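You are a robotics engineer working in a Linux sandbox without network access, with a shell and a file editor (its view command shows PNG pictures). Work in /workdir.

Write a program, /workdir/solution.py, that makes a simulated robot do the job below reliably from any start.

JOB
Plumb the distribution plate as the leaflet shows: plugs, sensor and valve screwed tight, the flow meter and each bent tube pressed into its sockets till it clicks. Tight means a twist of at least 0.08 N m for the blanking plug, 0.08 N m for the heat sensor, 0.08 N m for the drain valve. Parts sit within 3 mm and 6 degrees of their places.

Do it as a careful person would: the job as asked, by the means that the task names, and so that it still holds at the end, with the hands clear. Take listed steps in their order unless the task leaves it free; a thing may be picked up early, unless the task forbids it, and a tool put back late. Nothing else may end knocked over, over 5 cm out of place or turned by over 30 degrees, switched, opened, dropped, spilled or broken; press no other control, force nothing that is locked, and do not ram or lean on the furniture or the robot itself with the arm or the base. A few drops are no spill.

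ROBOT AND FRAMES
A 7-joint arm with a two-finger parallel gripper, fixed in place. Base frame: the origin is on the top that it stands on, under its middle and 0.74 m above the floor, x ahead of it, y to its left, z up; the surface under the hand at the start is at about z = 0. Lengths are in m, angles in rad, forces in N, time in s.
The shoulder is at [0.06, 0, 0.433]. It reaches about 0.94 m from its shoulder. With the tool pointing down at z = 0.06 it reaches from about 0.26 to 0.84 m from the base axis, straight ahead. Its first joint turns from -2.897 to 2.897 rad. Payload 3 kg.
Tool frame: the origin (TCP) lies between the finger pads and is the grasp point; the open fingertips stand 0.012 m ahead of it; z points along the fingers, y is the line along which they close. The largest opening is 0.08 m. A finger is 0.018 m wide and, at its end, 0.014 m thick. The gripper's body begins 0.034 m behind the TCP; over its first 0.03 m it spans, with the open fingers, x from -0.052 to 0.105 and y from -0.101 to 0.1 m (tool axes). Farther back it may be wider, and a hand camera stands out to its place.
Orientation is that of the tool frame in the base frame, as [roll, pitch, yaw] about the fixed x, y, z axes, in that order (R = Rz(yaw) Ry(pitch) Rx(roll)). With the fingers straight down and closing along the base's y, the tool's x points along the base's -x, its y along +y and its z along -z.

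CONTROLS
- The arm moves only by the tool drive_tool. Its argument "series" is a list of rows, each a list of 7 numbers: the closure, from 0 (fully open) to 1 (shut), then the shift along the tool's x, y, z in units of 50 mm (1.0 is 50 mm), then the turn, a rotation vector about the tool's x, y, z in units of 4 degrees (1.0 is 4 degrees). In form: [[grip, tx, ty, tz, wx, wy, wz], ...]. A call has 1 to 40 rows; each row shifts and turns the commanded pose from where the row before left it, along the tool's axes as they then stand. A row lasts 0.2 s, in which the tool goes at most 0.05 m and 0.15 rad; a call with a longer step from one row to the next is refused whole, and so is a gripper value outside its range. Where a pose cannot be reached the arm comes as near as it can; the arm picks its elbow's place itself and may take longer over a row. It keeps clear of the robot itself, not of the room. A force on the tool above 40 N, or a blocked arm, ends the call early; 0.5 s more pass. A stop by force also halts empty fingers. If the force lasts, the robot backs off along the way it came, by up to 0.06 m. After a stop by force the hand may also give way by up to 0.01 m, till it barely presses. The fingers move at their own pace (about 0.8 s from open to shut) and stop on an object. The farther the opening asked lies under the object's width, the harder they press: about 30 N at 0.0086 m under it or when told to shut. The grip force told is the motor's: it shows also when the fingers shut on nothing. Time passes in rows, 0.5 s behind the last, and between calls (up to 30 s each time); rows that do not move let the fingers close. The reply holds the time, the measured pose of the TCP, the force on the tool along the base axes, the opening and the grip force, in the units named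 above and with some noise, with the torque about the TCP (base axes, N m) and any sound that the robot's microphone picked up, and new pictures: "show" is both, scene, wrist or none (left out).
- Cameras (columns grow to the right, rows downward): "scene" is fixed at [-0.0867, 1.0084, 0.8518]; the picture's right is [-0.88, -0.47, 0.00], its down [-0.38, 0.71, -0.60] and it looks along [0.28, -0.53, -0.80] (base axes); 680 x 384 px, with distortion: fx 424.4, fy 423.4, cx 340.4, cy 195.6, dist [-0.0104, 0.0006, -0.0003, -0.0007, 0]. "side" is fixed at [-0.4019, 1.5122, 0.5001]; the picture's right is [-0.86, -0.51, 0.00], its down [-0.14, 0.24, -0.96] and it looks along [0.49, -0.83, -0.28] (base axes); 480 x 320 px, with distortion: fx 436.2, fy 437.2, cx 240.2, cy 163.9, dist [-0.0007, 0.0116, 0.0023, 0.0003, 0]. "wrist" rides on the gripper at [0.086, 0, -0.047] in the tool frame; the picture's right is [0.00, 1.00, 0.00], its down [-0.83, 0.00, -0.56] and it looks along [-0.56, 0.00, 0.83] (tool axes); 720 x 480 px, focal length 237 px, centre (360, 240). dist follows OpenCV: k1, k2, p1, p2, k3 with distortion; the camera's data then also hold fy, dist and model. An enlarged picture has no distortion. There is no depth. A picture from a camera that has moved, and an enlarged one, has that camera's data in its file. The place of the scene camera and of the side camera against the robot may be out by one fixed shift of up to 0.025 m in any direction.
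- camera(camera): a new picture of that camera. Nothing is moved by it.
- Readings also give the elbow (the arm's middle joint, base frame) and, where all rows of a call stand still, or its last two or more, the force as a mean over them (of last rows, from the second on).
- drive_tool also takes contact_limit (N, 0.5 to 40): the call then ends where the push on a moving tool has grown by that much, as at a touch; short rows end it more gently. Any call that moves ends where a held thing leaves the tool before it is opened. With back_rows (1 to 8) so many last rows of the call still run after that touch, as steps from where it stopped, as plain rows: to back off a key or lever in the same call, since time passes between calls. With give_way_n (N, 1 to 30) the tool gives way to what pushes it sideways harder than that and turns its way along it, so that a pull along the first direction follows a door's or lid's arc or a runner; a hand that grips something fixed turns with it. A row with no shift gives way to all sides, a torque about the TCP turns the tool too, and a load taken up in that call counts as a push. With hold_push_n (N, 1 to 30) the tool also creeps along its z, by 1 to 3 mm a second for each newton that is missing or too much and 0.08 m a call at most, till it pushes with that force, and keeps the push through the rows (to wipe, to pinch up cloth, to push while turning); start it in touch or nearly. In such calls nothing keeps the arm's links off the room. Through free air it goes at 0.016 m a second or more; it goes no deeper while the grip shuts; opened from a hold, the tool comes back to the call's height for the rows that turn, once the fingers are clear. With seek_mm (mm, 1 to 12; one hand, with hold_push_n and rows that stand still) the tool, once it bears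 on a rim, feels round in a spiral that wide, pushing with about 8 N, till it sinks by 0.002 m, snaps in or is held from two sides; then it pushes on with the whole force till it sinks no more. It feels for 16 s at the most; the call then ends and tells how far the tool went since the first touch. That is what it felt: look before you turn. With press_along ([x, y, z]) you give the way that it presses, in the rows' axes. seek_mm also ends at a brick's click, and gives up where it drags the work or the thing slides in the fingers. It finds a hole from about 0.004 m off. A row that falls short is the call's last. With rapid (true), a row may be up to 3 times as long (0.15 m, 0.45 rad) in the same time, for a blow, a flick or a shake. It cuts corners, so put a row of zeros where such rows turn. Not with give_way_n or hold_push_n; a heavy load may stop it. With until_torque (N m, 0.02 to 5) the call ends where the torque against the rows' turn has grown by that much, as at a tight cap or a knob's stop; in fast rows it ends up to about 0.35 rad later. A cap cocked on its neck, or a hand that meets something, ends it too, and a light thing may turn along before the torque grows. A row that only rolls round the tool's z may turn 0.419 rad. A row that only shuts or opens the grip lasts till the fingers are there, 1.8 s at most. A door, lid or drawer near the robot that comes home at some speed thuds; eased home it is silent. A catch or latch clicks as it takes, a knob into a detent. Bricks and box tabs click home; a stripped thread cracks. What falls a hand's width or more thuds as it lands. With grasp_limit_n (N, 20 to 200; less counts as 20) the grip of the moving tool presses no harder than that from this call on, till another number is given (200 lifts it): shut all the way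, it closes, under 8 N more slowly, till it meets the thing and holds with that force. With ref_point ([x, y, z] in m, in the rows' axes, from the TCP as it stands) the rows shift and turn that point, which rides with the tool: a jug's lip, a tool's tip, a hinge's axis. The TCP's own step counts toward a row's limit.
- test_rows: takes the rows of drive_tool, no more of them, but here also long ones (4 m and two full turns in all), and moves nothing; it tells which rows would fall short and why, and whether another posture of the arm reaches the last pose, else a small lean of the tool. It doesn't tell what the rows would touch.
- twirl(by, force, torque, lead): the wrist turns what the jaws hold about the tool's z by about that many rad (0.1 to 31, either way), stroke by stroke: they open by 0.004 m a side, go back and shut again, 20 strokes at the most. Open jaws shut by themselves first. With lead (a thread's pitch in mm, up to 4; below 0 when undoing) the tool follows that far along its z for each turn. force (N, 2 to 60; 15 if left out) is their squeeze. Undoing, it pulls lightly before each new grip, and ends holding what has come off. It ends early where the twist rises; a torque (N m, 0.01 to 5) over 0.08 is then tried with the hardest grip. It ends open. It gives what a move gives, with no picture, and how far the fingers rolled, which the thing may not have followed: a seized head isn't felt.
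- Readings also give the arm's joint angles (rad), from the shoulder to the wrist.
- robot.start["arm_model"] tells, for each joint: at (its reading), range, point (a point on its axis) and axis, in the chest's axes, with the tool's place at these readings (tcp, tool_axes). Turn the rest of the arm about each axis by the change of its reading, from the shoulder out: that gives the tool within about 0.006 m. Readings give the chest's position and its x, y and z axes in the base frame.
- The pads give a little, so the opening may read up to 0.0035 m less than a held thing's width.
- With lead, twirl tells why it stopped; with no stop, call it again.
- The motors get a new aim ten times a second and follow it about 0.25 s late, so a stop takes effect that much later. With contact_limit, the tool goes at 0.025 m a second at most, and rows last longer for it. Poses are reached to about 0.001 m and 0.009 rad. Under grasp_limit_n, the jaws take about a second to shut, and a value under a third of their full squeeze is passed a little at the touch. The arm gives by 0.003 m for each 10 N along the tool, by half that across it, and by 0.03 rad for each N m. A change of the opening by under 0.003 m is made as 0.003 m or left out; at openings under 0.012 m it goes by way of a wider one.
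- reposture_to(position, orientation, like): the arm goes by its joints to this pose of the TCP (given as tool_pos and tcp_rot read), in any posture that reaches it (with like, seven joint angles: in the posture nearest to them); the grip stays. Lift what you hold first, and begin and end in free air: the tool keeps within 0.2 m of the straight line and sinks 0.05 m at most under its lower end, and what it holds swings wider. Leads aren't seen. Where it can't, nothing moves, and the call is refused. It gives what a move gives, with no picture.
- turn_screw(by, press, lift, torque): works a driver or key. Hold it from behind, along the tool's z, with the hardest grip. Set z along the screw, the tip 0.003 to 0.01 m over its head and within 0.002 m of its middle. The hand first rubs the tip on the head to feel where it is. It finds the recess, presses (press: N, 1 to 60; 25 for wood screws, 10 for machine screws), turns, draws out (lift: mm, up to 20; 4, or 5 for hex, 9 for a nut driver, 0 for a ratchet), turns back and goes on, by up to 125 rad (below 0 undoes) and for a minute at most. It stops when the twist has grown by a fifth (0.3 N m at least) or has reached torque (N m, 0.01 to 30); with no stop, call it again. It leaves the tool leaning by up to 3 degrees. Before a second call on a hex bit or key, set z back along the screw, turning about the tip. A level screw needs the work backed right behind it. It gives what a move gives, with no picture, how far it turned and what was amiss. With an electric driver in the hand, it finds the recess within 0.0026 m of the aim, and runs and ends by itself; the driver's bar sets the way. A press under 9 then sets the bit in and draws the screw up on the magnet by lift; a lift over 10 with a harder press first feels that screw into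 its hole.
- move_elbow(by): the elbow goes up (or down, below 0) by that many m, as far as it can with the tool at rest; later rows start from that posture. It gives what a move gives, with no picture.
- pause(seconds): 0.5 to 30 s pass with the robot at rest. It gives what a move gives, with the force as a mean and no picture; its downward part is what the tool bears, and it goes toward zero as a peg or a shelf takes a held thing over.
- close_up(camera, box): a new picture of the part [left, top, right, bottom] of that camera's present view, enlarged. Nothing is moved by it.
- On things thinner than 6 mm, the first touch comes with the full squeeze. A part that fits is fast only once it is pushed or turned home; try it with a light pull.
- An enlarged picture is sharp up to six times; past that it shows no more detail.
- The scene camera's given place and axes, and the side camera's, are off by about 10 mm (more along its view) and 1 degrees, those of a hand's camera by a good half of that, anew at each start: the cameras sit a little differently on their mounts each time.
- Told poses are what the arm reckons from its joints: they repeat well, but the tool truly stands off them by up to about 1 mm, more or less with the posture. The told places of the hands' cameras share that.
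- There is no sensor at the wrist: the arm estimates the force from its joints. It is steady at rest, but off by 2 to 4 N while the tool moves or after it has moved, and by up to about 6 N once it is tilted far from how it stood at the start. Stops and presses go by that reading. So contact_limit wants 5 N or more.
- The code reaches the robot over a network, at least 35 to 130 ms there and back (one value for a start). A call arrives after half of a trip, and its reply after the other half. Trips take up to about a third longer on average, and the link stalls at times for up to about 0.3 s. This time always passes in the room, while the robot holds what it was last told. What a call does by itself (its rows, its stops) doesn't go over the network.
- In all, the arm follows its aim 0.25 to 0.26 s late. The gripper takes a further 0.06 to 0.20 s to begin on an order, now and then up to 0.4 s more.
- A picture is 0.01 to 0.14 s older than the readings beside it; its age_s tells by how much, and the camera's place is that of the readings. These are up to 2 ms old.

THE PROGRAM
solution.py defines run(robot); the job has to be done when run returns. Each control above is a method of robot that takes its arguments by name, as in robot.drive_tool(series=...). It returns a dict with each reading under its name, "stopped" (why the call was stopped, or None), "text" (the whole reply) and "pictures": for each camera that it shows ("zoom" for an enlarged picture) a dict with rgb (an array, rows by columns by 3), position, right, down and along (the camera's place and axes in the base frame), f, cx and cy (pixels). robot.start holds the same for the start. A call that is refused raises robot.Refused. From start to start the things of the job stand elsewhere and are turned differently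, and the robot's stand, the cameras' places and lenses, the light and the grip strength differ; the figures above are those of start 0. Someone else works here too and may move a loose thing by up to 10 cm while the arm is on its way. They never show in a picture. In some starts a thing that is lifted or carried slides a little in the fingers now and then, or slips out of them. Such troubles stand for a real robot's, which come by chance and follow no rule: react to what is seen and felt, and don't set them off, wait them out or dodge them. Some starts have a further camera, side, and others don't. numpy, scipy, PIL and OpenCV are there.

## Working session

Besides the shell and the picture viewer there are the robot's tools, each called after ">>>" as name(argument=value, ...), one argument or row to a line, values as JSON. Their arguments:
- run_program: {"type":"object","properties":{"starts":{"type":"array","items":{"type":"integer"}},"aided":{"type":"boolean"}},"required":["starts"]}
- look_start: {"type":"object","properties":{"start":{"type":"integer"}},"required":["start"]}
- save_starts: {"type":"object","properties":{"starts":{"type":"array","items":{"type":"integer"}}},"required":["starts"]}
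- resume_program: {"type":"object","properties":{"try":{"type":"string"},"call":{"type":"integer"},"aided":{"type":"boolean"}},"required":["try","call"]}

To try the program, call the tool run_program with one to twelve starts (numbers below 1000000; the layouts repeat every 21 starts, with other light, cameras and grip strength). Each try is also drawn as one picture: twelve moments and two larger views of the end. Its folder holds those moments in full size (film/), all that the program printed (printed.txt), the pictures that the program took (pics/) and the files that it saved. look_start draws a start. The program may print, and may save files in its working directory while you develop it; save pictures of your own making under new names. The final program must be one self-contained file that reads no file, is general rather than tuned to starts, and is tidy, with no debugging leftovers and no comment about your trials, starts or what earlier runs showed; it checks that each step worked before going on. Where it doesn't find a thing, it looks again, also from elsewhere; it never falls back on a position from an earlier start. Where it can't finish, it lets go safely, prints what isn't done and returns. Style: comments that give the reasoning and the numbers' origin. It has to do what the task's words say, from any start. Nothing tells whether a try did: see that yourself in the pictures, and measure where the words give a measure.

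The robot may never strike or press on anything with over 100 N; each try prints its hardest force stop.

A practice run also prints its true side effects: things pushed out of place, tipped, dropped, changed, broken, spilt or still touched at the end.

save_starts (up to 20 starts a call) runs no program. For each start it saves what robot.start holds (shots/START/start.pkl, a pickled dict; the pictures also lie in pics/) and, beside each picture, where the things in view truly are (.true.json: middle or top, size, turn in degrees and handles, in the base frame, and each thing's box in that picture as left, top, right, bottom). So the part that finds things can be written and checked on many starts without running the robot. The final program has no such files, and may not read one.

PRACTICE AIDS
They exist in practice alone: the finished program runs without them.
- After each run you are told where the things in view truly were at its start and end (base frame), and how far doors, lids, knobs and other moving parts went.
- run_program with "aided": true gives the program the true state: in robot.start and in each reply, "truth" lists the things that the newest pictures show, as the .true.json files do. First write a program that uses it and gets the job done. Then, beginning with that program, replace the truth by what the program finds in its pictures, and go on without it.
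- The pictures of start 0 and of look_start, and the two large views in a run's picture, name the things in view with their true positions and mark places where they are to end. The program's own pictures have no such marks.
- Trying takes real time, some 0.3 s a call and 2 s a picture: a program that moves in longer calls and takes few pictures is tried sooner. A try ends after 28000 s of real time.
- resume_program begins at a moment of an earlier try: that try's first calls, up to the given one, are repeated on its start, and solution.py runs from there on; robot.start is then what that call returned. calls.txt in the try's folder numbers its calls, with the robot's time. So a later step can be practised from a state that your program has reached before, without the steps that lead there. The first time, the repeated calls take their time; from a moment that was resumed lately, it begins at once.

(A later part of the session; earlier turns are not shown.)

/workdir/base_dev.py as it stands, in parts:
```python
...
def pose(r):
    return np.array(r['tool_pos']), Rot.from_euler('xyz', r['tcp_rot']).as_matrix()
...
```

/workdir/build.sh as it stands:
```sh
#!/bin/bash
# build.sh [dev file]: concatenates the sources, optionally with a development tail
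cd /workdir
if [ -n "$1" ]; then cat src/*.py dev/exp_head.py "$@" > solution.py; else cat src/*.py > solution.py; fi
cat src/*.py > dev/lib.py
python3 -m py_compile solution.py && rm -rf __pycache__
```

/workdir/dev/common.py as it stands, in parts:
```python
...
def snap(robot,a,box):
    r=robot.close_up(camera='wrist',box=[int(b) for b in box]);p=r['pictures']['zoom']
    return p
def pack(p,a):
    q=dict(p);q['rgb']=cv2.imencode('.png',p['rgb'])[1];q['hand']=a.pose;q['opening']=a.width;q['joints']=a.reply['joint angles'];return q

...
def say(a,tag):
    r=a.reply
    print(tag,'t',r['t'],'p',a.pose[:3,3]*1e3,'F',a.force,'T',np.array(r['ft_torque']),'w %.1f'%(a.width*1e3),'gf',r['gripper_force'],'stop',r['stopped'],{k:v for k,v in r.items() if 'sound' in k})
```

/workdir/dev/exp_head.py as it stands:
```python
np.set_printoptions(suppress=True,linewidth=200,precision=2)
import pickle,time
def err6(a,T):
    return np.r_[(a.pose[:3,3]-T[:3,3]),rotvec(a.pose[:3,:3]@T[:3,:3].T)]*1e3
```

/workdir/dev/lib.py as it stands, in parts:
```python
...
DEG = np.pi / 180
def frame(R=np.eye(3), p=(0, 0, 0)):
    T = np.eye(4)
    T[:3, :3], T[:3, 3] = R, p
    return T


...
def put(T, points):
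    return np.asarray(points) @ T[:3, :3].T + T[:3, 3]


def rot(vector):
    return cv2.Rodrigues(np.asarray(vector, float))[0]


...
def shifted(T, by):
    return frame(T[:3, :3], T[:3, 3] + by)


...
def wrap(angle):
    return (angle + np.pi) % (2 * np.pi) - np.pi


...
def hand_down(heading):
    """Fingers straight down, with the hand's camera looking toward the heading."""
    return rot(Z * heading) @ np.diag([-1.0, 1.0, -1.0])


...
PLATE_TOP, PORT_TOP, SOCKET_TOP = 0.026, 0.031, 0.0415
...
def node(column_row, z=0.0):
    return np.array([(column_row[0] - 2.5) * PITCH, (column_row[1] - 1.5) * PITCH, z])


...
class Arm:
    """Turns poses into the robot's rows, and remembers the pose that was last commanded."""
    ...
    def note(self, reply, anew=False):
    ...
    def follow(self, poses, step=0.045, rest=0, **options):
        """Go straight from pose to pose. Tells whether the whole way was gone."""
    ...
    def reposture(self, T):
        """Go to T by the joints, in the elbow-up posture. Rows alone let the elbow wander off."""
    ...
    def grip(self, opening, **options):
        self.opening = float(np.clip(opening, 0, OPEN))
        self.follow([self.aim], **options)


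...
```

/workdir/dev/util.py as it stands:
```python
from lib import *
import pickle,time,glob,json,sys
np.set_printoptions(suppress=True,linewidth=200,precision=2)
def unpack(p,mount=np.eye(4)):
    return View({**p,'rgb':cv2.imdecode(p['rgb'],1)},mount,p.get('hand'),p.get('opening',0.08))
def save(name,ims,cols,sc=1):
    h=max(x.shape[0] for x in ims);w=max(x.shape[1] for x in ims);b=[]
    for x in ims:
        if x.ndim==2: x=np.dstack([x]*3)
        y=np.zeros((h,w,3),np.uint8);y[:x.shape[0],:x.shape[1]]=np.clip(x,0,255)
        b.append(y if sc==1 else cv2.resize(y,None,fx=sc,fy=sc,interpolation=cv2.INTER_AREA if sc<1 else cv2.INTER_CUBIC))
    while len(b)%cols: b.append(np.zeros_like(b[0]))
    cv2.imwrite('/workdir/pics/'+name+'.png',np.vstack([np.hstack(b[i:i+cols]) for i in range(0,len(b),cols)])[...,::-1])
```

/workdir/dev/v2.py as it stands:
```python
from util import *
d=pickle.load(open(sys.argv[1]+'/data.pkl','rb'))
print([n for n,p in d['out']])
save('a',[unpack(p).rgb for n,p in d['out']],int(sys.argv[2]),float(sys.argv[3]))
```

View /workdir/pics/a.png

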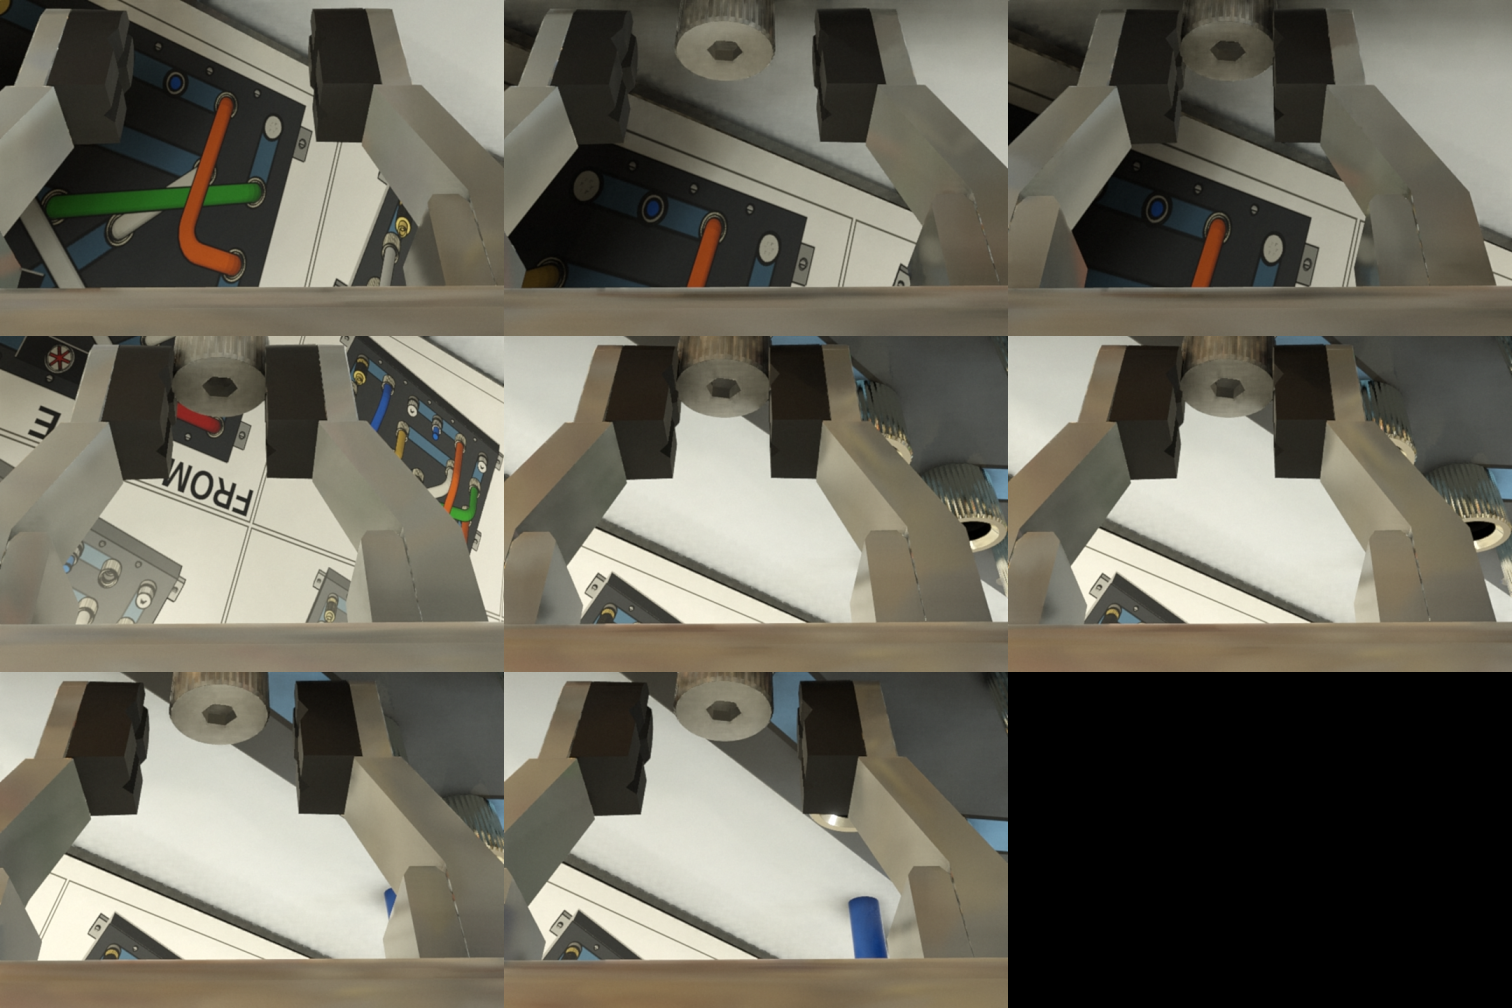

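View /workdir/runs/013_start1/film.png

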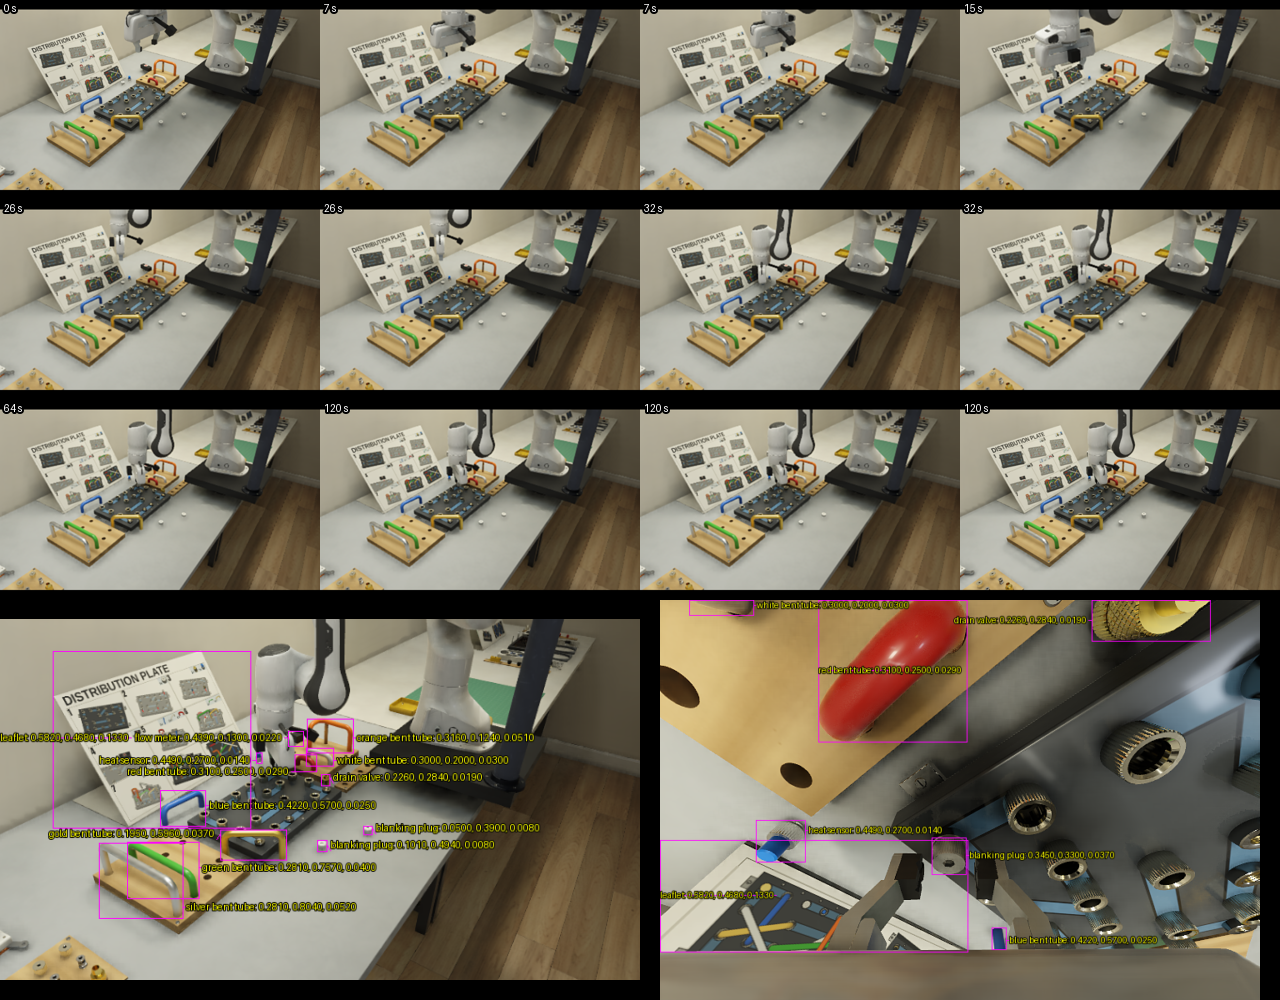

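```bash
cd /workdir && cat > dev/c1.py <<'E'
mount=np.array([[0.999964, 0.001486, 0.008387, 0.004825], [-0.001566, 0.999953, 0.009522, 0.002938], [-0.008372, -0.009534, 0.999919, -0.011393], [0.0, 0.0, 0.0, 1.0]])
plate=frame(rot(-Z*np.pi/2),[0.270,0.455,0])
out=[]
def hd(p,spin=0): return frame(hand_down(np.arctan2(p[1],p[0]-.06)+spin),p)
E
cat > dev/e4.py <<'E'
def run(robot):
    a=Arm(robot)
    def inhand(name,box=[360-75,255,360+75,355]):
        out.append((name,pack(snap(robot,a,box),a)))
    def tr(name):
        r=robot.camera(camera='wrist')
        print('   truth',[(t['centre'],t['yaw'],t['tilt'],t['foot_top_z']) for t in r['truth'] if t['name']==name])
    for name,xy,top,gz,port,spin in (('blanking plug',(.451,.322),.016,.021,(5,3),0),('heat sensor',(.449,.27),.029,.021,(2,0),0),('drain valve',(.226,.284),.038,.027,(5,0),0)):
        a.grip(0.035)
        G=hd([*xy,gz],spin)
        a.reposture(shifted(G,Z*0.15))
        a.follow([shifted(G,Z*0.03)],rest=2)
        a.follow([G],step=0.01,rest=2); say(a,'down')
        a.grip(0); say(a,'shut'); inhand('shut')
        a.follow([shifted(G,Z*0.13)],rest=2); say(a,'up')
        P=hd(put(plate,node(port,PORT_TOP))+Z*(gz+0.006))
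        a.reposture(shifted(P,Z*0.1));inhand('up')
        a.follow([shifted(P,Z*0.02)],step=0.02);a.follow([P],step=0.005,rest=3); say(a,'over'); print(err6(a,P)); inhand('over')
        for k in range(9):
            a.follow([shifted(P,-Z*0.0015*(k+1))],rest=3); say(a,'step')
            if a.force[2]>8: break
        inhand('touch'); tr(name)
        for k in range(8):
            r=a.note(robot.twirl(by=3.2,lead=1.0,torque=0.15),anew=True); say(a,'tw %.2f %d'%(r['fingers rolled'],r['strokes'])); tr(name)
            if k==0: inhand('twirl')
            if r['stopped']: break
        inhand('twirl2')
        a.opening=0.03
        a.follow([shifted(a.aim,Z*0.1)])
    pickle.dump(dict(out=out,mount=mount,plate=plate),open('data.pkl','wb'))
E
./build.sh dev/common.py dev/c1.py dev/e4.py
```

```text
(no output)
```

>>> run_program(
  starts=[1],
  aided=true,
)

```text
start 1: the program ran to its end; ended at 410 s after 102 calls; force stops 0; side effects: none; picture: runs/014_start1/film.png
truly, at the start (base frame, m): blanking plug middle [0.101, 0.494, 0.008], turned 131.0 degrees; blanking plug middle [0.451, 0.322, 0.008], turned -56.0 degrees; blanking plug middle [0.05, 0.39, 0.008], turned 41.0 degrees; heat sensor middle [0.449, 0.27, 0.014], turned -168.0 degrees; drain valve middle [0.226, 0.284, 0.019], turned -118.0 degrees; flow meter middle [0.439, 0.13, 0.022], turned 166.0 degrees; red bent tube middle [0.31, 0.25, 0.029], turned 0.0 degrees; white bent tube middle [0.3, 0.2, 0.03], turned -45.0 degrees; blue bent tube middle [0.422, 0.57, 0.025], turned -7.0 degrees; gold bent tube middle [0.195, 0.596, 0.037], turned -171.0 degrees; green bent tube middle [0.281, 0.757, 0.04], turned -18.0 degrees; orange bent tube middle [0.316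, 0.124, 0.051], turned -90.0 degrees; silver bent tube middle [0.281, 0.804, 0.052], turned 34.0 degrees
truly, at the end (base frame, m): blanking plug middle [0.101, 0.494, 0.008], turned 131.0 degrees; blanking plug middle [0.345, 0.33, 0.037], turned -53.0 degrees; blanking plug middle [0.05, 0.39, 0.008], turned 41.0 degrees; heat sensor middle [0.195, 0.48, 0.043], turned -126.0 degrees; drain valve middle [0.195, 0.33, 0.048], turned -111.0 degrees; flow meter middle [0.439, 0.13, 0.022], turned 166.0 degrees; red bent tube middle [0.31, 0.25, 0.029], turned 0.0 degrees; white bent tube middle [0.3, 0.2, 0.03], turned -45.0 degrees; blue bent tube middle [0.422, 0.57, 0.025], turned -7.0 degrees; gold bent tube middle [0.195, 0.596, 0.037], turned -171.0 degrees; green bent tube middle [0.281, 0.757, 0.04], turned -18.0 degrees; orange bent tube middle [0.316, 0.124, 0.051], turned -90.0 degrees; silver bent tube middle [0.281, 0.804, 0.052], turned 34.0 degrees; leaflet middle [0.582, 0.468, 0.133], turned -88.0 degrees
0.0 stop None {}
   truth [([0.195, 0.48, 0.044], -132.0, 0, [0.03, 0.059])]
tw 3.19 3 t 241.8 p [196.2 480.4  51.8] F [-1.03  0.16 -0.68] T [-0.15 -0.2   0.01] w 26.5 gf 0.0 stop None {}
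   truth [([0.195, 0.48, 0.044], 46.0, 0, [0.029, 0.058])]
tw 3.19 3 t 259.4 p [195.8 480.   50.9] F [ 1.    0.76 -0.61] T [-0.08  0.03  0.02] w 26.5 gf 0.0 stop None {}
   truth [([0.195, 0.48, 0.043], -126.0, 0, [0.029, 0.057])]
tw 0.87 2 t 274.1 p [196.6 479.7  51.1] F [ 1.18 -0.42 -0.44] T [-0.04  0.04  0.  ] w 26.5 gf 0.0 stop the twist at the wrist rose to the torque asked for {}
   truth [([0.195, 0.48, 0.043], -126.0, 0, [0.029, 0.057])]
down t 281.6 p [225.7 282.7  36.7] F [-3.34 -6.29 30.54] T [0.45 0.33 0.25] w 35.4 gf 0.0 stop None {}
shut t 282.7 p [219.6 286.4  37. ] F [-14.18   1.26  30.59] T [0.51 0.62 0.29] w 20.8 gf 31.9 stop None {}
up t 284.3 p [225.9 283.6 157.1] F [-1.88  1.3  -2.74] T [-0.26 -0.37 -0.12] w 19.8 gf 32.2 stop None {}
over t 288.9 p [195.5 329.4  70. ] F [ 0.89 -5.29 16.69] T [-0.31 -0.04  0.15] w 19.4 gf 32.1 stop None {}
[ 0.5  -0.6   6.   -2.45 -0.72  5.12]
step t 290.4 p [195.6 329.4  69.6] F [ 0.98 -2.19 17.09] T [-0.31 -0.03  0.16] w 19.6 gf 32.1 stop None {}
   truth [([0.195, 0.33, 0.052], -109.0, 0, [0.033, 0.07])]
tw 3.19 3 t 307.5 p [195.2 329.3  68.3] F [ 1.17  1.54 -0.65] T [-0.06  0.22  0.04] w 31.9 gf 0.0 stop None {}
   truth [([0.195, 0.33, 0.051], 69.0, 0, [0.032, 0.07])]
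tw 3.19 3 t 325.2 p [195.  329.8  67.8] F [0.41 3.69 0.07] T [-0.42 -0.06 -0.03] w 31.9 gf 0.0 stop None {}
   truth [([0.195, 0.33, 0.05], -115.0, 0, [0.031, 0.069])]
tw 3.19 3 t 343.1 p [194.8 329.2  67. ] F [ 1.35  2.81 -1.27] T [-0.28  0.03  0.04] w 31.9 gf 0.1 stop None {}
   truth [([0.195, 0.33, 0.05], 62.0, 0, [0.031, 0.068])]
tw 3.19 3 t 361.0 p [194.8 329.7  66.3] F [ 0.69  0.67 -0.46] T [-0.02  0.1  -0.04] w 31.9 gf 0.0 stop None {}
   truth [([0.195, 0.33, 0.049], -121.0, 0, [0.03, 0.068])]
tw 3.19 3 t 378.9 p [195.8 330.   65.7] F [0.93 0.93 1.24] T [-0.12  0.12  0.02] w 31.9 gf 0.1 stop None {}
   truth [([0.195, 0.33, 0.048], 56.0, 0, [0.029, 0.067])]
tw 3.19 3 t 397.4 p [195.6 329.9  65.3] F [ 1.1   1.49 -1.4 ] T [-0.17  0.18  0.06] w 31.5 gf 0.2 stop None {}
   truth [([0.195, 0.33, 0.048], -108.0, 0, [0.029, 0.066])]
tw 0.04 2 t 409.0 p [195.6 329.8  65.2] F [ 0.09  0.05 -1.01] T [-0.07  0.02  0.08] w 31.5 gf 0.0 stop the twist at the wrist rose to the torque asked for {}
   truth [([0.195, 0.33, 0.048], -111.0, 0, [0.029, 0.066])]
```

```bash
cd /workdir/dev && head -42 ../runs/014_start1/printed.txt | cut -c1-130; python3 v2.py ../runs/014_start1 6 0.42
```

```text
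down t 7.0 p [450.5 321.7  20.8] F [ 0.2   2.13 -0.57] T [-0.23  0.03 -0.02] w 35.0 gf 0.1 stop None {}
shut t 8.0 p [450.4 321.7  20.8] F [ 0.51  2.11 -0.79] T [-0.2   0.08 -0.03] w 17.7 gf 31.7 stop None {}
up t 9.6 p [450.7 321.6 150.5] F [-0.02  0.56 -1.51] T [-0.12 -0.04  0.  ] w 17.7 gf 31.5 stop None {}
over t 14.2 p [346.2 329.8  58. ] F [-1.03  1.51 -0.33] T [-0.17 -0.12  0.  ] w 17.6 gf 32.3 stop None {}
[ 1.2  -0.2   0.    0.46 -2.51 -6.85]
step t 15.6 p [346.  329.7  57. ] F [-1.05  0.66  1.47] T [-0.06 -0.13  0.06] w 17.6 gf 31.9 stop None {}
step t 17.0 p [345.9 329.7  55.2] F [-1.79  2.14  1.3 ] T [-0.15 -0.17  0.02] w 17.5 gf 32.0 stop None {}
step t 18.3 p [345.4 329.8  53.9] F [-2.38  1.6  -0.16] T [-0.12 -0.12  0.02] w 17.2 gf 32.2 stop None {}
step t 19.6 p [345.4 329.9  53.9] F [-4.7  -0.72  4.17] T [-0.16 -0.09  0.02] w 17.2 gf 31.7 stop None {}
step t 21.0 p [345.4 329.9  53.9] F [-5.91 -2.11  9.76] T [-0.18 -0.05  0.01] w 17.2 gf 32.3 stop None {}
   truth [([0.101, 0.494, 0.008], 131.0, 0, [0.0, 0.016]), ([0.345, 0.33, 0.041], -53.0, 0, [0.033, 0.048]), ([0.05, 0.39, 0.008],
tw 3.19 3 t 38.0 p [345.7 330.2  53.5] F [ 0.21  0.82 -0.54] T [-0.25  0.01 -0.03] w 28.4 gf 0.0 stop None {}
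   truth [([0.101, 0.494, 0.008], 131.0, 0, [0.0, 0.016]), ([0.345, 0.33, 0.04], 123.0, 0, [0.032, 0.048]), ([0.05, 0.39, 0.008], 
tw 3.19 3 t 55.7 p [345.5 329.7  53. ] F [-0.83  1.82  0.33] T [-0.18 -0.11 -0.05] w 28.4 gf 0.0 stop None {}
   truth [([0.101, 0.494, 0.008], 131.0, 0, [0.0, 0.016]), ([0.345, 0.33, 0.039], -60.0, 0, [0.031, 0.047]), ([0.05, 0.39, 0.008],
tw 3.19 3 t 73.6 p [345.3 329.5  52.6] F [ 0.01  1.98 -0.75] T [-0.22 -0.07  0.14] w 28.5 gf 0.0 stop None {}
   truth [([0.101, 0.494, 0.008], 131.0, 0, [0.0, 0.016]), ([0.345, 0.33, 0.039], 117.0, 0, [0.031, 0.046]), ([0.05, 0.39, 0.008],
tw 3.19 3 t 91.3 p [345.  329.2  52.2] F [ 0.91  1.84 -0.44] T [-0.18  0.    0.05] w 28.5 gf 0.0 stop None {}
   truth [([0.101, 0.494, 0.008], 131.0, 0, [0.0, 0.016]), ([0.345, 0.33, 0.038], -66.0, 0, [0.03, 0.046]), ([0.05, 0.39, 0.008], 
tw 3.19 3 t 108.6 p [345.6 329.9  51.3] F [-0.76  1.03  0.59] T [-0.16 -0.01  0.  ] w 28.5 gf 0.0 stop None {}
   truth [([0.101, 0.494, 0.008], 131.0, 0, [0.0, 0.016]), ([0.345, 0.33, 0.037], 112.0, 0, [0.029, 0.045]), ([0.05, 0.39, 0.008],
tw 2.51 4 t 132.6 p [344.9 329.3  50.6] F [-0.62  1.02 -0.38] T [-0.11 -0.13  0.07] w 28.5 gf 0.0 stop the twist at the wrist rose
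   truth [([0.101, 0.494, 0.008], 131.0, 0, [0.0, 0.016]), ([0.345, 0.33, 0.037], -53.0, 0, [0.029, 0.044]), ([0.05, 0.39, 0.008],
down t 139.4 p [449.8 270.3  20.6] F [ 0.35 -0.21  0.73] T [-0.05 -0.1   0.04] w 34.5 gf 0.0 stop None {}
shut t 140.5 p [449.8 270.3  20.5] F [ 0.32 -0.28  0.48] T [-0.06 -0.1   0.02] w 16.5 gf 32.2 stop None {}
up t 142.1 p [449.7 270.5 150.8] F [-0.09  0.95 -0.82] T [-0.05 -0.11 -0.04] w 16.5 gf 31.7 stop None {}
over t 147.5 p [195.9 479.9  57.6] F [-0.19  1.33  1.45] T [-0.1  -0.19 -0.01] w 16.5 gf 31.9 stop None {}
[ 0.9  -0.1  -0.4  -6.32 -4.05  4.98]
step t 148.9 p [195.7 479.8  56.4] F [0.64 2.35 1.91] T [-0.19  0.01 -0.02] w 16.5 gf 32.2 stop None {}
step t 150.3 p [195.8 479.9  55.4] F [0.71 2.09 0.92] T [-0.14 -0.04 -0.01] w 16.4 gf 32.2 stop None {}
step t 151.6 p [195.5 480.2  53.6] F [-0.43  1.9   2.94] T [-0.06 -0.06  0.02] w 16.6 gf 32.0 stop None {}
step t 153.0 p [195.5 480.2  53.6] F [-1.87  3.2   4.49] T [-0.03  0.03 -0.02] w 16.6 gf 32.1 stop None {}
step t 154.3 p [195.6 480.2  53.6] F [-2.99  1.23  9.78] T [-0.07 -0.02  0.  ] w 16.6 gf 31.7 stop None {}
   truth [([0.195, 0.48, 0.047], -124.0, 0, [0.033, 0.061])]
tw 3.19 3 t 171.5 p [194.8 479.5  52.9] F [ 1.15  2.01 -0.46] T [-0.22  0.    0.02] w 27.8 gf 0.0 stop None {}
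   truth [([0.195, 0.48, 0.046], 55.0, 0, [0.032, 0.061])]
tw 3.19 3 t 188.9 p [194.9 479.6  52.4] F [ 1.15  1.23 -0.02] T [-0.21  0.07  0.04] w 27.8 gf 0.0 stop None {}
   truth [([0.195, 0.48, 0.046], -128.0, 0, [0.031, 0.06])]
tw 3.19 3 t 206.2 p [195.8 479.9  52.2] F [1.63 0.8  0.41] T [-0.08  0.1  -0.02] w 27.5 gf 0.0 stop None {}
   truth [([0.195, 0.48, 0.045], 50.0, 0, [0.031, 0.059])]
tw 3.19 3 t 224.1 p [195.8 479.7  52.2] F [-2.11  0.95  1.51] T [-0.34 -0.28  0.07] w 26.5 gf 0.0 stop None {}
   truth [([0.195, 0.48, 0.044], -132.0, 0, [0.03, 0.059])]
['shut', 'up', 'over', 'touch', 'twirl', 'twirl2', 'shut', 'up', 'over', 'touch', 'twirl', 'twirl2', 'shut', 'up', 'over', 'touch', 'twirl', 'twirl2']
```

View /workdir/pics/a.png

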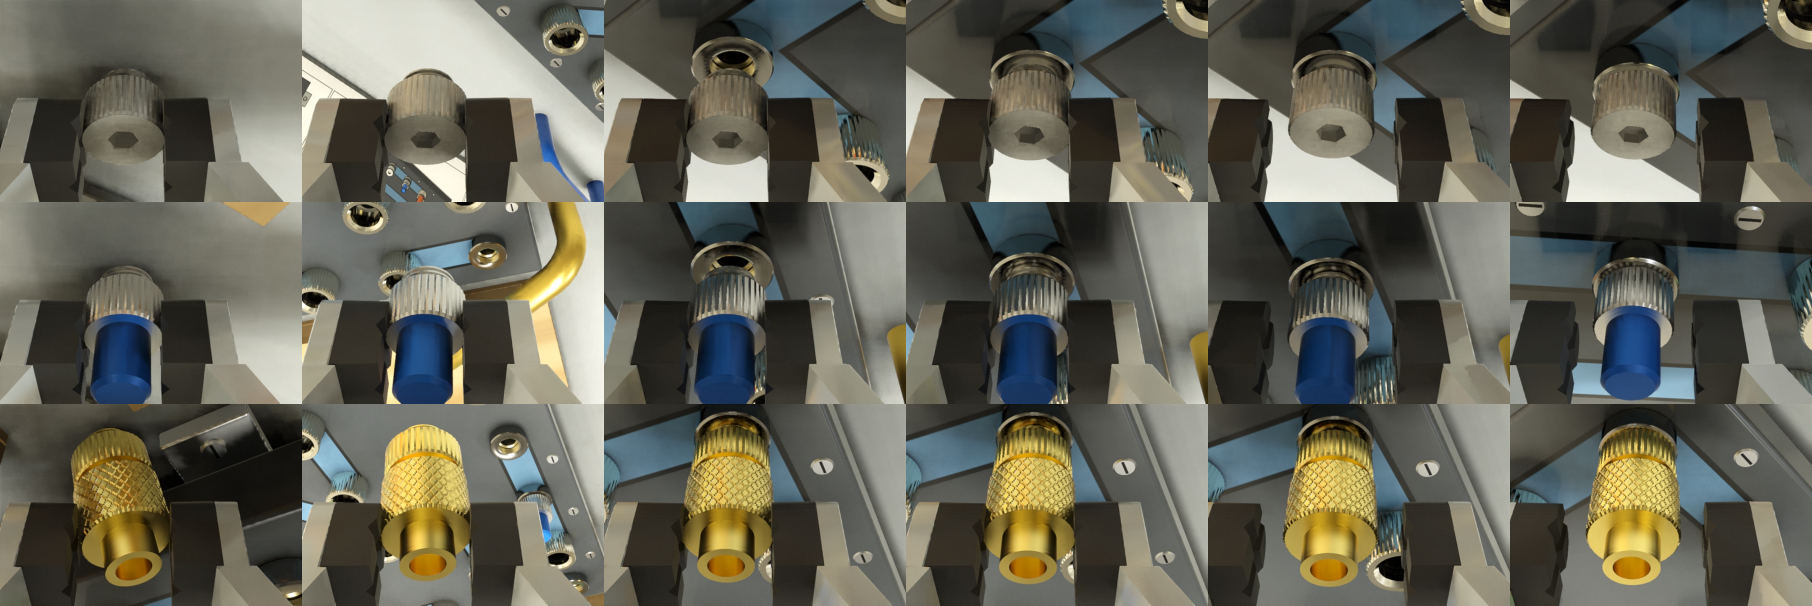

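```bash
cd /workdir && cat > dev/e5.py <<'E'
def run(robot):
    a=Arm(robot)
    def inhand(name,box=[360-180,160,360+180,400]):
        out.append((name,pack(snap(robot,a,box),a)))
    def tr(name):
        r=robot.camera(camera='wrist')
        print('   truth',[(t['centre'],t['yaw'],t['tilt'],t['foot_top_z']) for t in r['truth'] if t['name']==name])
    def across(p,ang,spin=0):
        # tool x along ang
        b=np.arctan2(p[1],p[0]-.06)+spin
        return frame(hand_down(b+wrap(2*(ang-b))/2),p)
    def mid(A,B,z): return put(plate,(node(A,z)+node(B,z))/2)
    def ang(A,B): d=put(plate,node(A))-put(plate,node(B)); return np.arctan2(d[1],d[0])
    for name,xy,yaw,z0,gz,A,B,op in (('flow meter',(.439,.130),166*DEG,0.001,.040,(3,3),(4,3),.05),('red bent tube',(.31,.25),0,.004,.042,(0,3),(1,3),.035),('green bent tube',(.2805,.757),0,.004,.064,(0,1),(3,2),.035),('silver bent tube',(.281,.804),0,.004,.086,(2,3),(5,1),.035)):
        a.grip(op)
        G=across([*xy,z0+gz],yaw)
        a.follow([shifted(a.aim,Z*max(0,0.25-a.aim[2,3]))])
        a.reposture(shifted(G,Z*0.17))
        a.follow([shifted(G,Z*0.03)],rest=2)
        a.follow([G],step=0.01,rest=2); say(a,'down')
        a.grip(0); say(a,'shut')
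        a.follow([shifted(G,Z*0.03)],step=0.01,rest=2); say(a,'out')
        a.follow([shifted(G,Z*0.15)],rest=2); say(a,'up'); inhand('up')
        P=across(mid(A,B,SOCKET_TOP)+Z*(gz+0.004),ang(A,B))
        a.reposture(shifted(P,Z*0.1))
        a.follow([shifted(P,Z*0.02)],step=0.02);a.follow([P],step=0.005,rest=3); say(a,'over'); print(err6(a,P)); inhand('over');tr(name)
        for k in range(18):
            a.follow([shifted(P,-Z*0.002*(k+1))],rest=2); print('  ',k,a.pose[:3,3]*1e3,a.force,a.reply['stopped'],[l for l in a.reply['text'].split('\n') if 'click' in l or 'sound' in l or 'heard' in l])
            if a.force[2]>28 or a.reply['stopped']: break
        print(a.reply.keys())
        inhand('touch'); tr(name)
        a.follow([shifted(a.pose,Z*0.002)],rest=2); say(a,'pull')
        a.follow([shifted(a.aim,Z*0.002)],rest=2); say(a,'pull')
        a.grip(op); inhand('open');tr(name)
        a.follow([shifted(a.aim,Z*0.1)])
    pickle.dump(dict(out=out,mount=mount,plate=plate),open('data.pkl','wb'))
E
./build.sh dev/common.py dev/c1.py dev/e5.py
```

```text
(no output)
```

>>> run_program(
  starts=[1],
  aided=true,
)

```text
start 1: the program ran to its end; ended at 161 s after 145 calls; force stops 0; side effects: none; picture: runs/015_start1/film.png
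truly, at the start (base frame, m): blanking plug middle [0.101, 0.494, 0.008], turned 131.0 degrees; blanking plug middle [0.451, 0.322, 0.008], turned -56.0 degrees; blanking plug middle [0.05, 0.39, 0.008], turned 41.0 degrees; heat sensor middle [0.449, 0.27, 0.014], turned -168.0 degrees; drain valve middle [0.226, 0.284, 0.019], turned -118.0 degrees; flow meter middle [0.439, 0.13, 0.022], turned 166.0 degrees; red bent tube middle [0.31, 0.25, 0.029], turned 0.0 degrees; white bent tube middle [0.3, 0.2, 0.03], turned -45.0 degrees; blue bent tube middle [0.422, 0.57, 0.025], turned -7.0 degrees; gold bent tube middle [0.195, 0.596, 0.037], turned -171.0 degrees; green bent tube middle [0.281, 0.757, 0.04], turned -18.0 degrees; orange bent tube middle [0.316, 0.124, 0.051], turned -90.0 degrees; silver bent tube middle [0.281, 0.804, 0.052], turned 34.0 degrees
truly, at the end (base frame, m): blanking plug middle [0.101, 0.494, 0.008], turned 131.0 degrees; blanking plug middle [0.451, 0.322, 0.008], turned -56.0 degrees; blanking plug middle [0.05, 0.39, 0.008], turned 41.0 degrees; heat sensor middle [0.449, 0.27, 0.014], turned -168.0 degrees; drain valve middle [0.226, 0.284, 0.019], turned -118.0 degrees; flow meter middle [0.345, 0.405, 0.049], turned -90.0 degrees; red bent tube middle [0.345, 0.555, 0.053], turned 91.0 degrees; white bent tube middle [0.3, 0.2, 0.03], turned -45.0 degrees; blue bent tube middle [0.422, 0.57, 0.025], turned -7.0 degrees; gold bent tube middle [0.195, 0.596, 0.037], turned -171.0 degrees; green bent tube middle [0.268, 0.508, 0.073], turned 93.0 degrees; orange bent tube middle [0.316, 0.124, 0.051], turned -90.0 degrees; silver bent tube middle [0.281, 0.803, 0.052], turned 34.0 degrees; leaflet middle [0.579, 0.467,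 0.133], turned -89.0 degrees
position', 'chest axes', 'truth', 'pictures'])
   truth [([0.273, 0.507, 0.077], 91.0, 1, [0.04, 0.115])]
pull t 114.9 p [271.7 508.4 105.4] F [-1.8   0.22 -1.09] T [-0.02 -0.25 -0.12] w 12.8 gf 31.6 stop None {}
pull t 116.0 p [271.4 508.5 107.4] F [-0.59  1.57 -1.51] T [-0.19 -0.12 -0.11] w 12.8 gf 31.8 stop None {}
   truth [([0.268, 0.508, 0.073], 93.0, 8, [0.031, 0.115])]
down t 124.4 p [277.1 769.8 119.4] F [0.2 1.2 0.4] T [-0.07 -0.01  0.  ] w 34.8 gf 0.1 stop None {}
shut t 125.5 p [277.1 769.8 119.4] F [0.11 1.2  0.38] T [-0.08 -0.02  0.01] w 0.0 gf 24.1 stop None {}
out t 127.3 p [277.1 769.8 149.9] F [ 0.59  0.3  -1.45] T [-0.04 -0.1   0.02] w 0.0 gf 24.8 stop None {}
up t 128.8 p [277.1 769.4 269.6] F [0.76 1.73 0.48] T [-0.16  0.1  -0.06] w 0.0 gf 25.1 stop None {}
over t 135.8 p [295.2 404.3 131.6] F [0.09 0.72 2.6 ] T [-0.23  0.02  0.05] w 0.0 gf 24.9 stop None {}
[ 0.2  -0.7   0.1  -3.93  3.11 -0.2 ]
   truth [([0.281, 0.803, 0.052], 34.0, 0, [0.004, 0.1])]
   0 [295.2 404.4 129.4] [-0.86  0.8   2.53] None []
   1 [295.4 404.6 127.7] [-0.06  0.83  2.22] None []
   2 [295.2 404.4 125.6] [-0.28 -0.1   2.45] None []
   3 [295.3 404.5 123.7] [-0.42  0.75  3.07] None []
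   4 [295.3 404.6 121.7] [ 0.17 -0.26  1.29] None []
   5 [295.2 404.7 119.7] [0.6  0.43 1.58] None []
   6 [294.9 404.6 117.5] [2.16 0.27 2.17] None []
   7 [295.3 404.6 115.9] [ 2.18 -0.51  0.79] None []
   8 [295.2 404.6 113.7] [2.08 0.52 0.81] None []
   9 [295.1 404.6 111.4] [2.05 0.9  1.33] None []
   10 [295.2 404.5 109.5] [1.77 1.31 0.89] None []
   11 [295.2 404.5 107.4] [ 2.15  1.21 -0.79] None []
   12 [295.1 404.8 105.8] [1.08 1.54 0.22] None []
   13 [295.2 404.6 103.8] [1.24 1.34 1.05] None []
   14 [295.  404.8 102. ] [0.61 0.13 1.25] None []
   15 [295.2 404.7  99.9] [0.74 0.3  0.61] None []
   16 [295.2 404.4  97.7] [1.35 0.98 1.09] None []
   17 [295.  404.6  95.6] [ 0.52 -0.21  1.13] None []
dict_keys(['stopped', 'text', 't', 'tool_pos', 'tcp_rot', 'ft_force', 'mean force', 'ft_torque', 'grip_width', 'gripper_force', 'joint angles', 'elbow', "joints allow a turn about the tool's z of", 'chest position', 'chest axes', 'truth', 'pictures'])
   truth [([0.281, 0.803, 0.052], 34.0, 0, [0.004, 0.1])]
pull t 157.8 p [295.1 404.5  97.5] F [ 1.39 -0.81 -0.02] T [-0.08  0.1  -0.12] w 0.0 gf 24.7 stop None {}
pull t 158.9 p [295.2 404.4  99.6] F [ 1.14 -0.4  -3.01] T [-0.12  0.03 -0.09] w 0.0 gf 24.9 stop None {}
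   truth [([0.281, 0.803, 0.052], 34.0, 0, [0.004, 0.1])]
```

```bash
cd /workdir/dev && grep -v dict_keys ../runs/015_start1/printed.txt | head -88 | cut -c1-150; python3 v2.py ../runs/015_start1 4 0.6
```

```text
down t 7.7 p [439.  129.7  41.6] F [0.49 0.37 1.14] T [-0.11  0.09  0.02] w 50.0 gf 0.1 stop None {}
shut t 9.4 p [439.  129.7  41.7] F [0.32 0.34 1.34] T [-0.11  0.07  0.02] w 27.6 gf 32.1 stop None {}
out t 11.1 p [439.  129.9  71.1] F [-0.88  0.27 -1.79] T [-0.07 -0.13  0.07] w 27.6 gf 31.9 stop None {}
up t 12.7 p [438.1 130.4 191.3] F [-0.22  1.83 -2.93] T [-0.23 -0.04  0.  ] w 27.6 gf 32.6 stop None {}
over t 18.7 p [345.4 404.9  85.8] F [ 0.22 -0.8   0.25] T [ 0.09 -0.12 -0.01] w 27.6 gf 31.8 stop None {}
[ 0.4  -0.1   0.3  -0.    1.59  3.8 ]
   truth [([0.345, 0.406, 0.066], -90.0, 2, [0.043, 0.088])]
   0 [345.5 405.   83.2] [ 0.   -0.43  0.94] None []
   1 [345.3 405.1  81.7] [0.39 0.48 1.19] None []
   2 [345.2 405.2  79.7] [-1.11 -0.53  1.28] None []
   3 [344.7 405.1  78.7] [-2.74 -1.21  4.07] None []
   4 [345.  405.1  75.3] [0.05 0.85 0.03] None []
   5 [344.6 405.1  73.2] [ 0.76  2.08 -0.44] None []
   6 [344.6 405.   71.5] [0.62 2.19 0.64] None []
   7 [344.7 404.9  71.3] [-0.03  0.76  4.03] None []
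   8 [344.9 404.9  70.7] [-1.11 -0.94  9.05] None []
   9 [345.  404.9  70.3] [-1.91 -1.96 13.69] None []
   10 [344.9 405.   70. ] [-2.92 -3.16 16.97] None []
   11 [344.9 404.1  69.1] [-4.52 -8.16 19.68] None ['heard: snap']
   12 [344.9 404.1  69.1] [ -4.21 -10.28  24.33] None []
   13 [344.9 404.1  69.1] [ -5.14 -12.04  29.47] None []
   truth [([0.345, 0.405, 0.049], -90.0, 0, [0.028, 0.071])]
pull t 36.4 p [345.  403.8  69. ] F [ 0.16  2.39 -4.8 ] T [ 0.01 -0.15 -0.15] w 27.5 gf 31.9 stop None {}
pull t 37.6 p [345.  403.8  69. ] F [  1.27   3.47 -10.78] T [ 0.02 -0.14 -0.16] w 27.5 gf 31.9 stop None {}
   truth [([0.345, 0.405, 0.049], -90.0, 0, [0.028, 0.07])]
down t 48.4 p [310.6 249.6  45.6] F [3.34 0.59 1.99] T [-0.01  0.34  0.06] w 34.5 gf 0.1 stop None {}
shut t 49.6 p [310.6 249.5  45.6] F [3.34 0.46 2.19] T [-0.01  0.32  0.08] w 13.2 gf 32.4 stop None {}
out t 51.3 p [310.6 249.6  75.3] F [-0.02 -0.18 -1.47] T [ 0.05 -0.01 -0.04] w 13.1 gf 31.5 stop None {}
up t 52.8 p [309.7 250.3 195.6] F [-0.54 -0.3  -1.05] T [-0.14 -0.15 -0.06] w 13.1 gf 31.6 stop None {}
over t 58.9 p [345.6 554.1  88.3] F [-0.35 -0.65 -0.01] T [ 0.03 -0.05  0.23] w 13.1 gf 31.7 stop None {}
[ 0.6  -0.9   0.8   3.   -1.59  4.79]
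   truth [([0.346, 0.554, 0.071], 90.0, 1, [0.046, 0.096])]
   0 [345.5 554.   86.1] [-0.11 -0.15  0.2 ] None []
   1 [345.6 554.7  83.8] [0.22 0.48 0.99] None []
   2 [345.4 554.7  81.9] [0.22 0.82 0.52] None []
   3 [345.3 554.8  81. ] [-0.12  0.    3.07] None []
   4 [345.2 555.   80.8] [-0.54 -1.2   6.83] None []
   5 [345.2 555.   80.7] [-1.8  -3.91 11.77] None []
   6 [345.1 555.   80.6] [-3.04 -6.1  16.1 ] None []
   7 [345.1 555.1  80.5] [-5.01 -6.24 19.87] None []
   8 [345.1 555.1  80.5] [-5.75 -7.54 22.42] None []
   9 [345.6 555.4  80.3] [-5.97 -9.18 25.94] None []
   10 [345.  554.9  69.5] [-1.88 -3.07  9.79] None ['heard: snap']
   11 [344.9 554.7  69.5] [-2.48 -5.39 14.49] None []
   12 [344.9 554.7  69.4] [-2.81 -6.45 17.34] None []
   13 [344.9 554.6  69.4] [ -6.21 -10.65  22.95] None []
   14 [344.9 554.6  69.4] [ -7.42 -12.79  27.55] None []
   15 [344.9 554.6  69.3] [ -8.44 -14.82  32.01] None []
   truth [([0.345, 0.555, 0.053], 91.0, 0, [0.028, 0.077])]
pull t 78.5 p [344.8 554.4  69.3] F [ 0.48  5.62 -3.59] T [-0.07 -0.04 -0.07] w 13.2 gf 31.9 stop None {}
pull t 79.6 p [344.8 554.4  69.3] F [ 2.31  5.99 -7.68] T [-0.01 -0.08  0.  ] w 13.2 gf 31.9 stop None {}
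   truth [([0.345, 0.555, 0.053], 91.0, 0, [0.028, 0.077])]
down t 90.7 p [280.1 757.2  67.1] F [ 1.55  2.79 -0.16] T [-0.53  0.17  0.14] w 35.2 gf 0.1 stop None {}
shut t 91.9 p [280.5 757.7  67.8] F [-0.3   1.46  0.15] T [-0.4  -0.14  0.08] w 12.8 gf 32.0 stop None {}
out t 93.6 p [280.3 757.9  97.5] F [-0.64  0.7  -1.23] T [-0.19 -0.08  0.05] w 12.8 gf 32.0 stop None {}
up t 95.1 p [280.6 756.8 217.5] F [ 1.51  1.47 -0.37] T [-0.17  0.31  0.01] w 12.8 gf 31.7 stop None {}
over t 101.9 p [269.9 505.5 109.7] F [0.31 0.83 0.56] T [-0.18 -0.04  0.07] w 12.8 gf 32.3 stop None {}
[-0.1   0.5   0.2  -0.12 -5.94  3.05]
   truth [([0.271, 0.505, 0.083], 91.0, 3, [0.044, 0.123])]
   0 [269.8 505.6 107.9] [1.7  0.66 0.44] None []
   1 [269.9 505.7 105.5] [ 1.54 -0.02  0.04] None []
   2 [270.1 505.6 103.8] [0.68 0.11 1.06] None []
   3 [270.1 506.1 103.8] [-1.42 -0.05  4.08] None []
   4 [270.4 506.6 103.8] [-1.97 -3.11  8.68] None []
   5 [270.3 506.7 103.8] [-1.5  -4.39 13.01] None []
   6 [270.5 506.8 103.8] [-2.88 -4.03 17.21] None []
   7 [271.5 507.4 103.8] [-2.64 -5.58 21.91] None []
   8 [271.9 507.7 103.7] [-1.76 -8.29 26.41] None []
   9 [272.2 507.7 103.7] [-1.92 -9.82 31.  ] None []
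   truth [([0.273, 0.507, 0.077], 91.0, 1, [0.04, 0.115])]
pull t 114.9 p [271.7 508.4 105.4] F [-1.8   0.22 -1.09] T [-0.02 -0.25 -0.12] w 12.8 gf 31.6 stop None {}
pull t 116.0 p [271.4 508.5 107.4] F [-0.59  1.57 -1.51] T [-0.19 -0.12 -0.11] w 12.8 gf 31.8 stop None {}
   truth [([0.268, 0.508, 0.073], 93.0, 8, [0.031, 0.115])]
down t 124.4 p [277.1 769.8 119.4] F [0.2 1.2 0.4] T [-0.07 -0.01  0.  ] w 34.8 gf 0.1 stop None {}
shut t 125.5 p [277.1 769.8 119.4] F [0.11 1.2  0.38] T [-0.08 -0.02  0.01] w 0.0 gf 24.1 stop None {}
out t 127.3 p [277.1 769.8 149.9] F [ 0.59  0.3  -1.45] T [-0.04 -0.1   0.02] w 0.0 gf 24.8 stop None {}
up t 128.8 p [277.1 769.4 269.6] F [0.76 1.73 0.48] T [-0.16  0.1  -0.06] w 0.0 gf 25.1 stop None {}
over t 135.8 p [295.2 404.3 131.6] F [0.09 0.72 2.6 ] T [-0.23  0.02  0.05] w 0.0 gf 24.9 stop None {}
[ 0.2  -0.7   0.1  -3.93  3.11 -0.2 ]
   truth [([0.281, 0.803, 0.052], 34.0, 0, [0.004, 0.1])]
   0 [295.2 404.4 129.4] [-0.86  0.8   2.53] None []
   1 [295.4 404.6 127.7] [-0.06  0.83  2.22] None []
   2 [295.2 404.4 125.6] [-0.28 -0.1   2.45] None []
   3 [295.3 404.5 123.7] [-0.42  0.75  3.07] None []
   4 [295.3 404.6 121.7] [ 0.17 -0.26  1.29] None []
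   5 [295.2 404.7 119.7] [0.6  0.43 1.58] None []
   6 [294.9 404.6 117.5] [2.16 0.27 2.17] None []
   7 [295.3 404.6 115.9] [ 2.18 -0.51  0.79] None []
['up', 'over', 'touch', 'open', 'up', 'over', 'touch', 'open', 'up', 'over', 'touch', 'open', 'up', 'over', 'touch', 'open']
```

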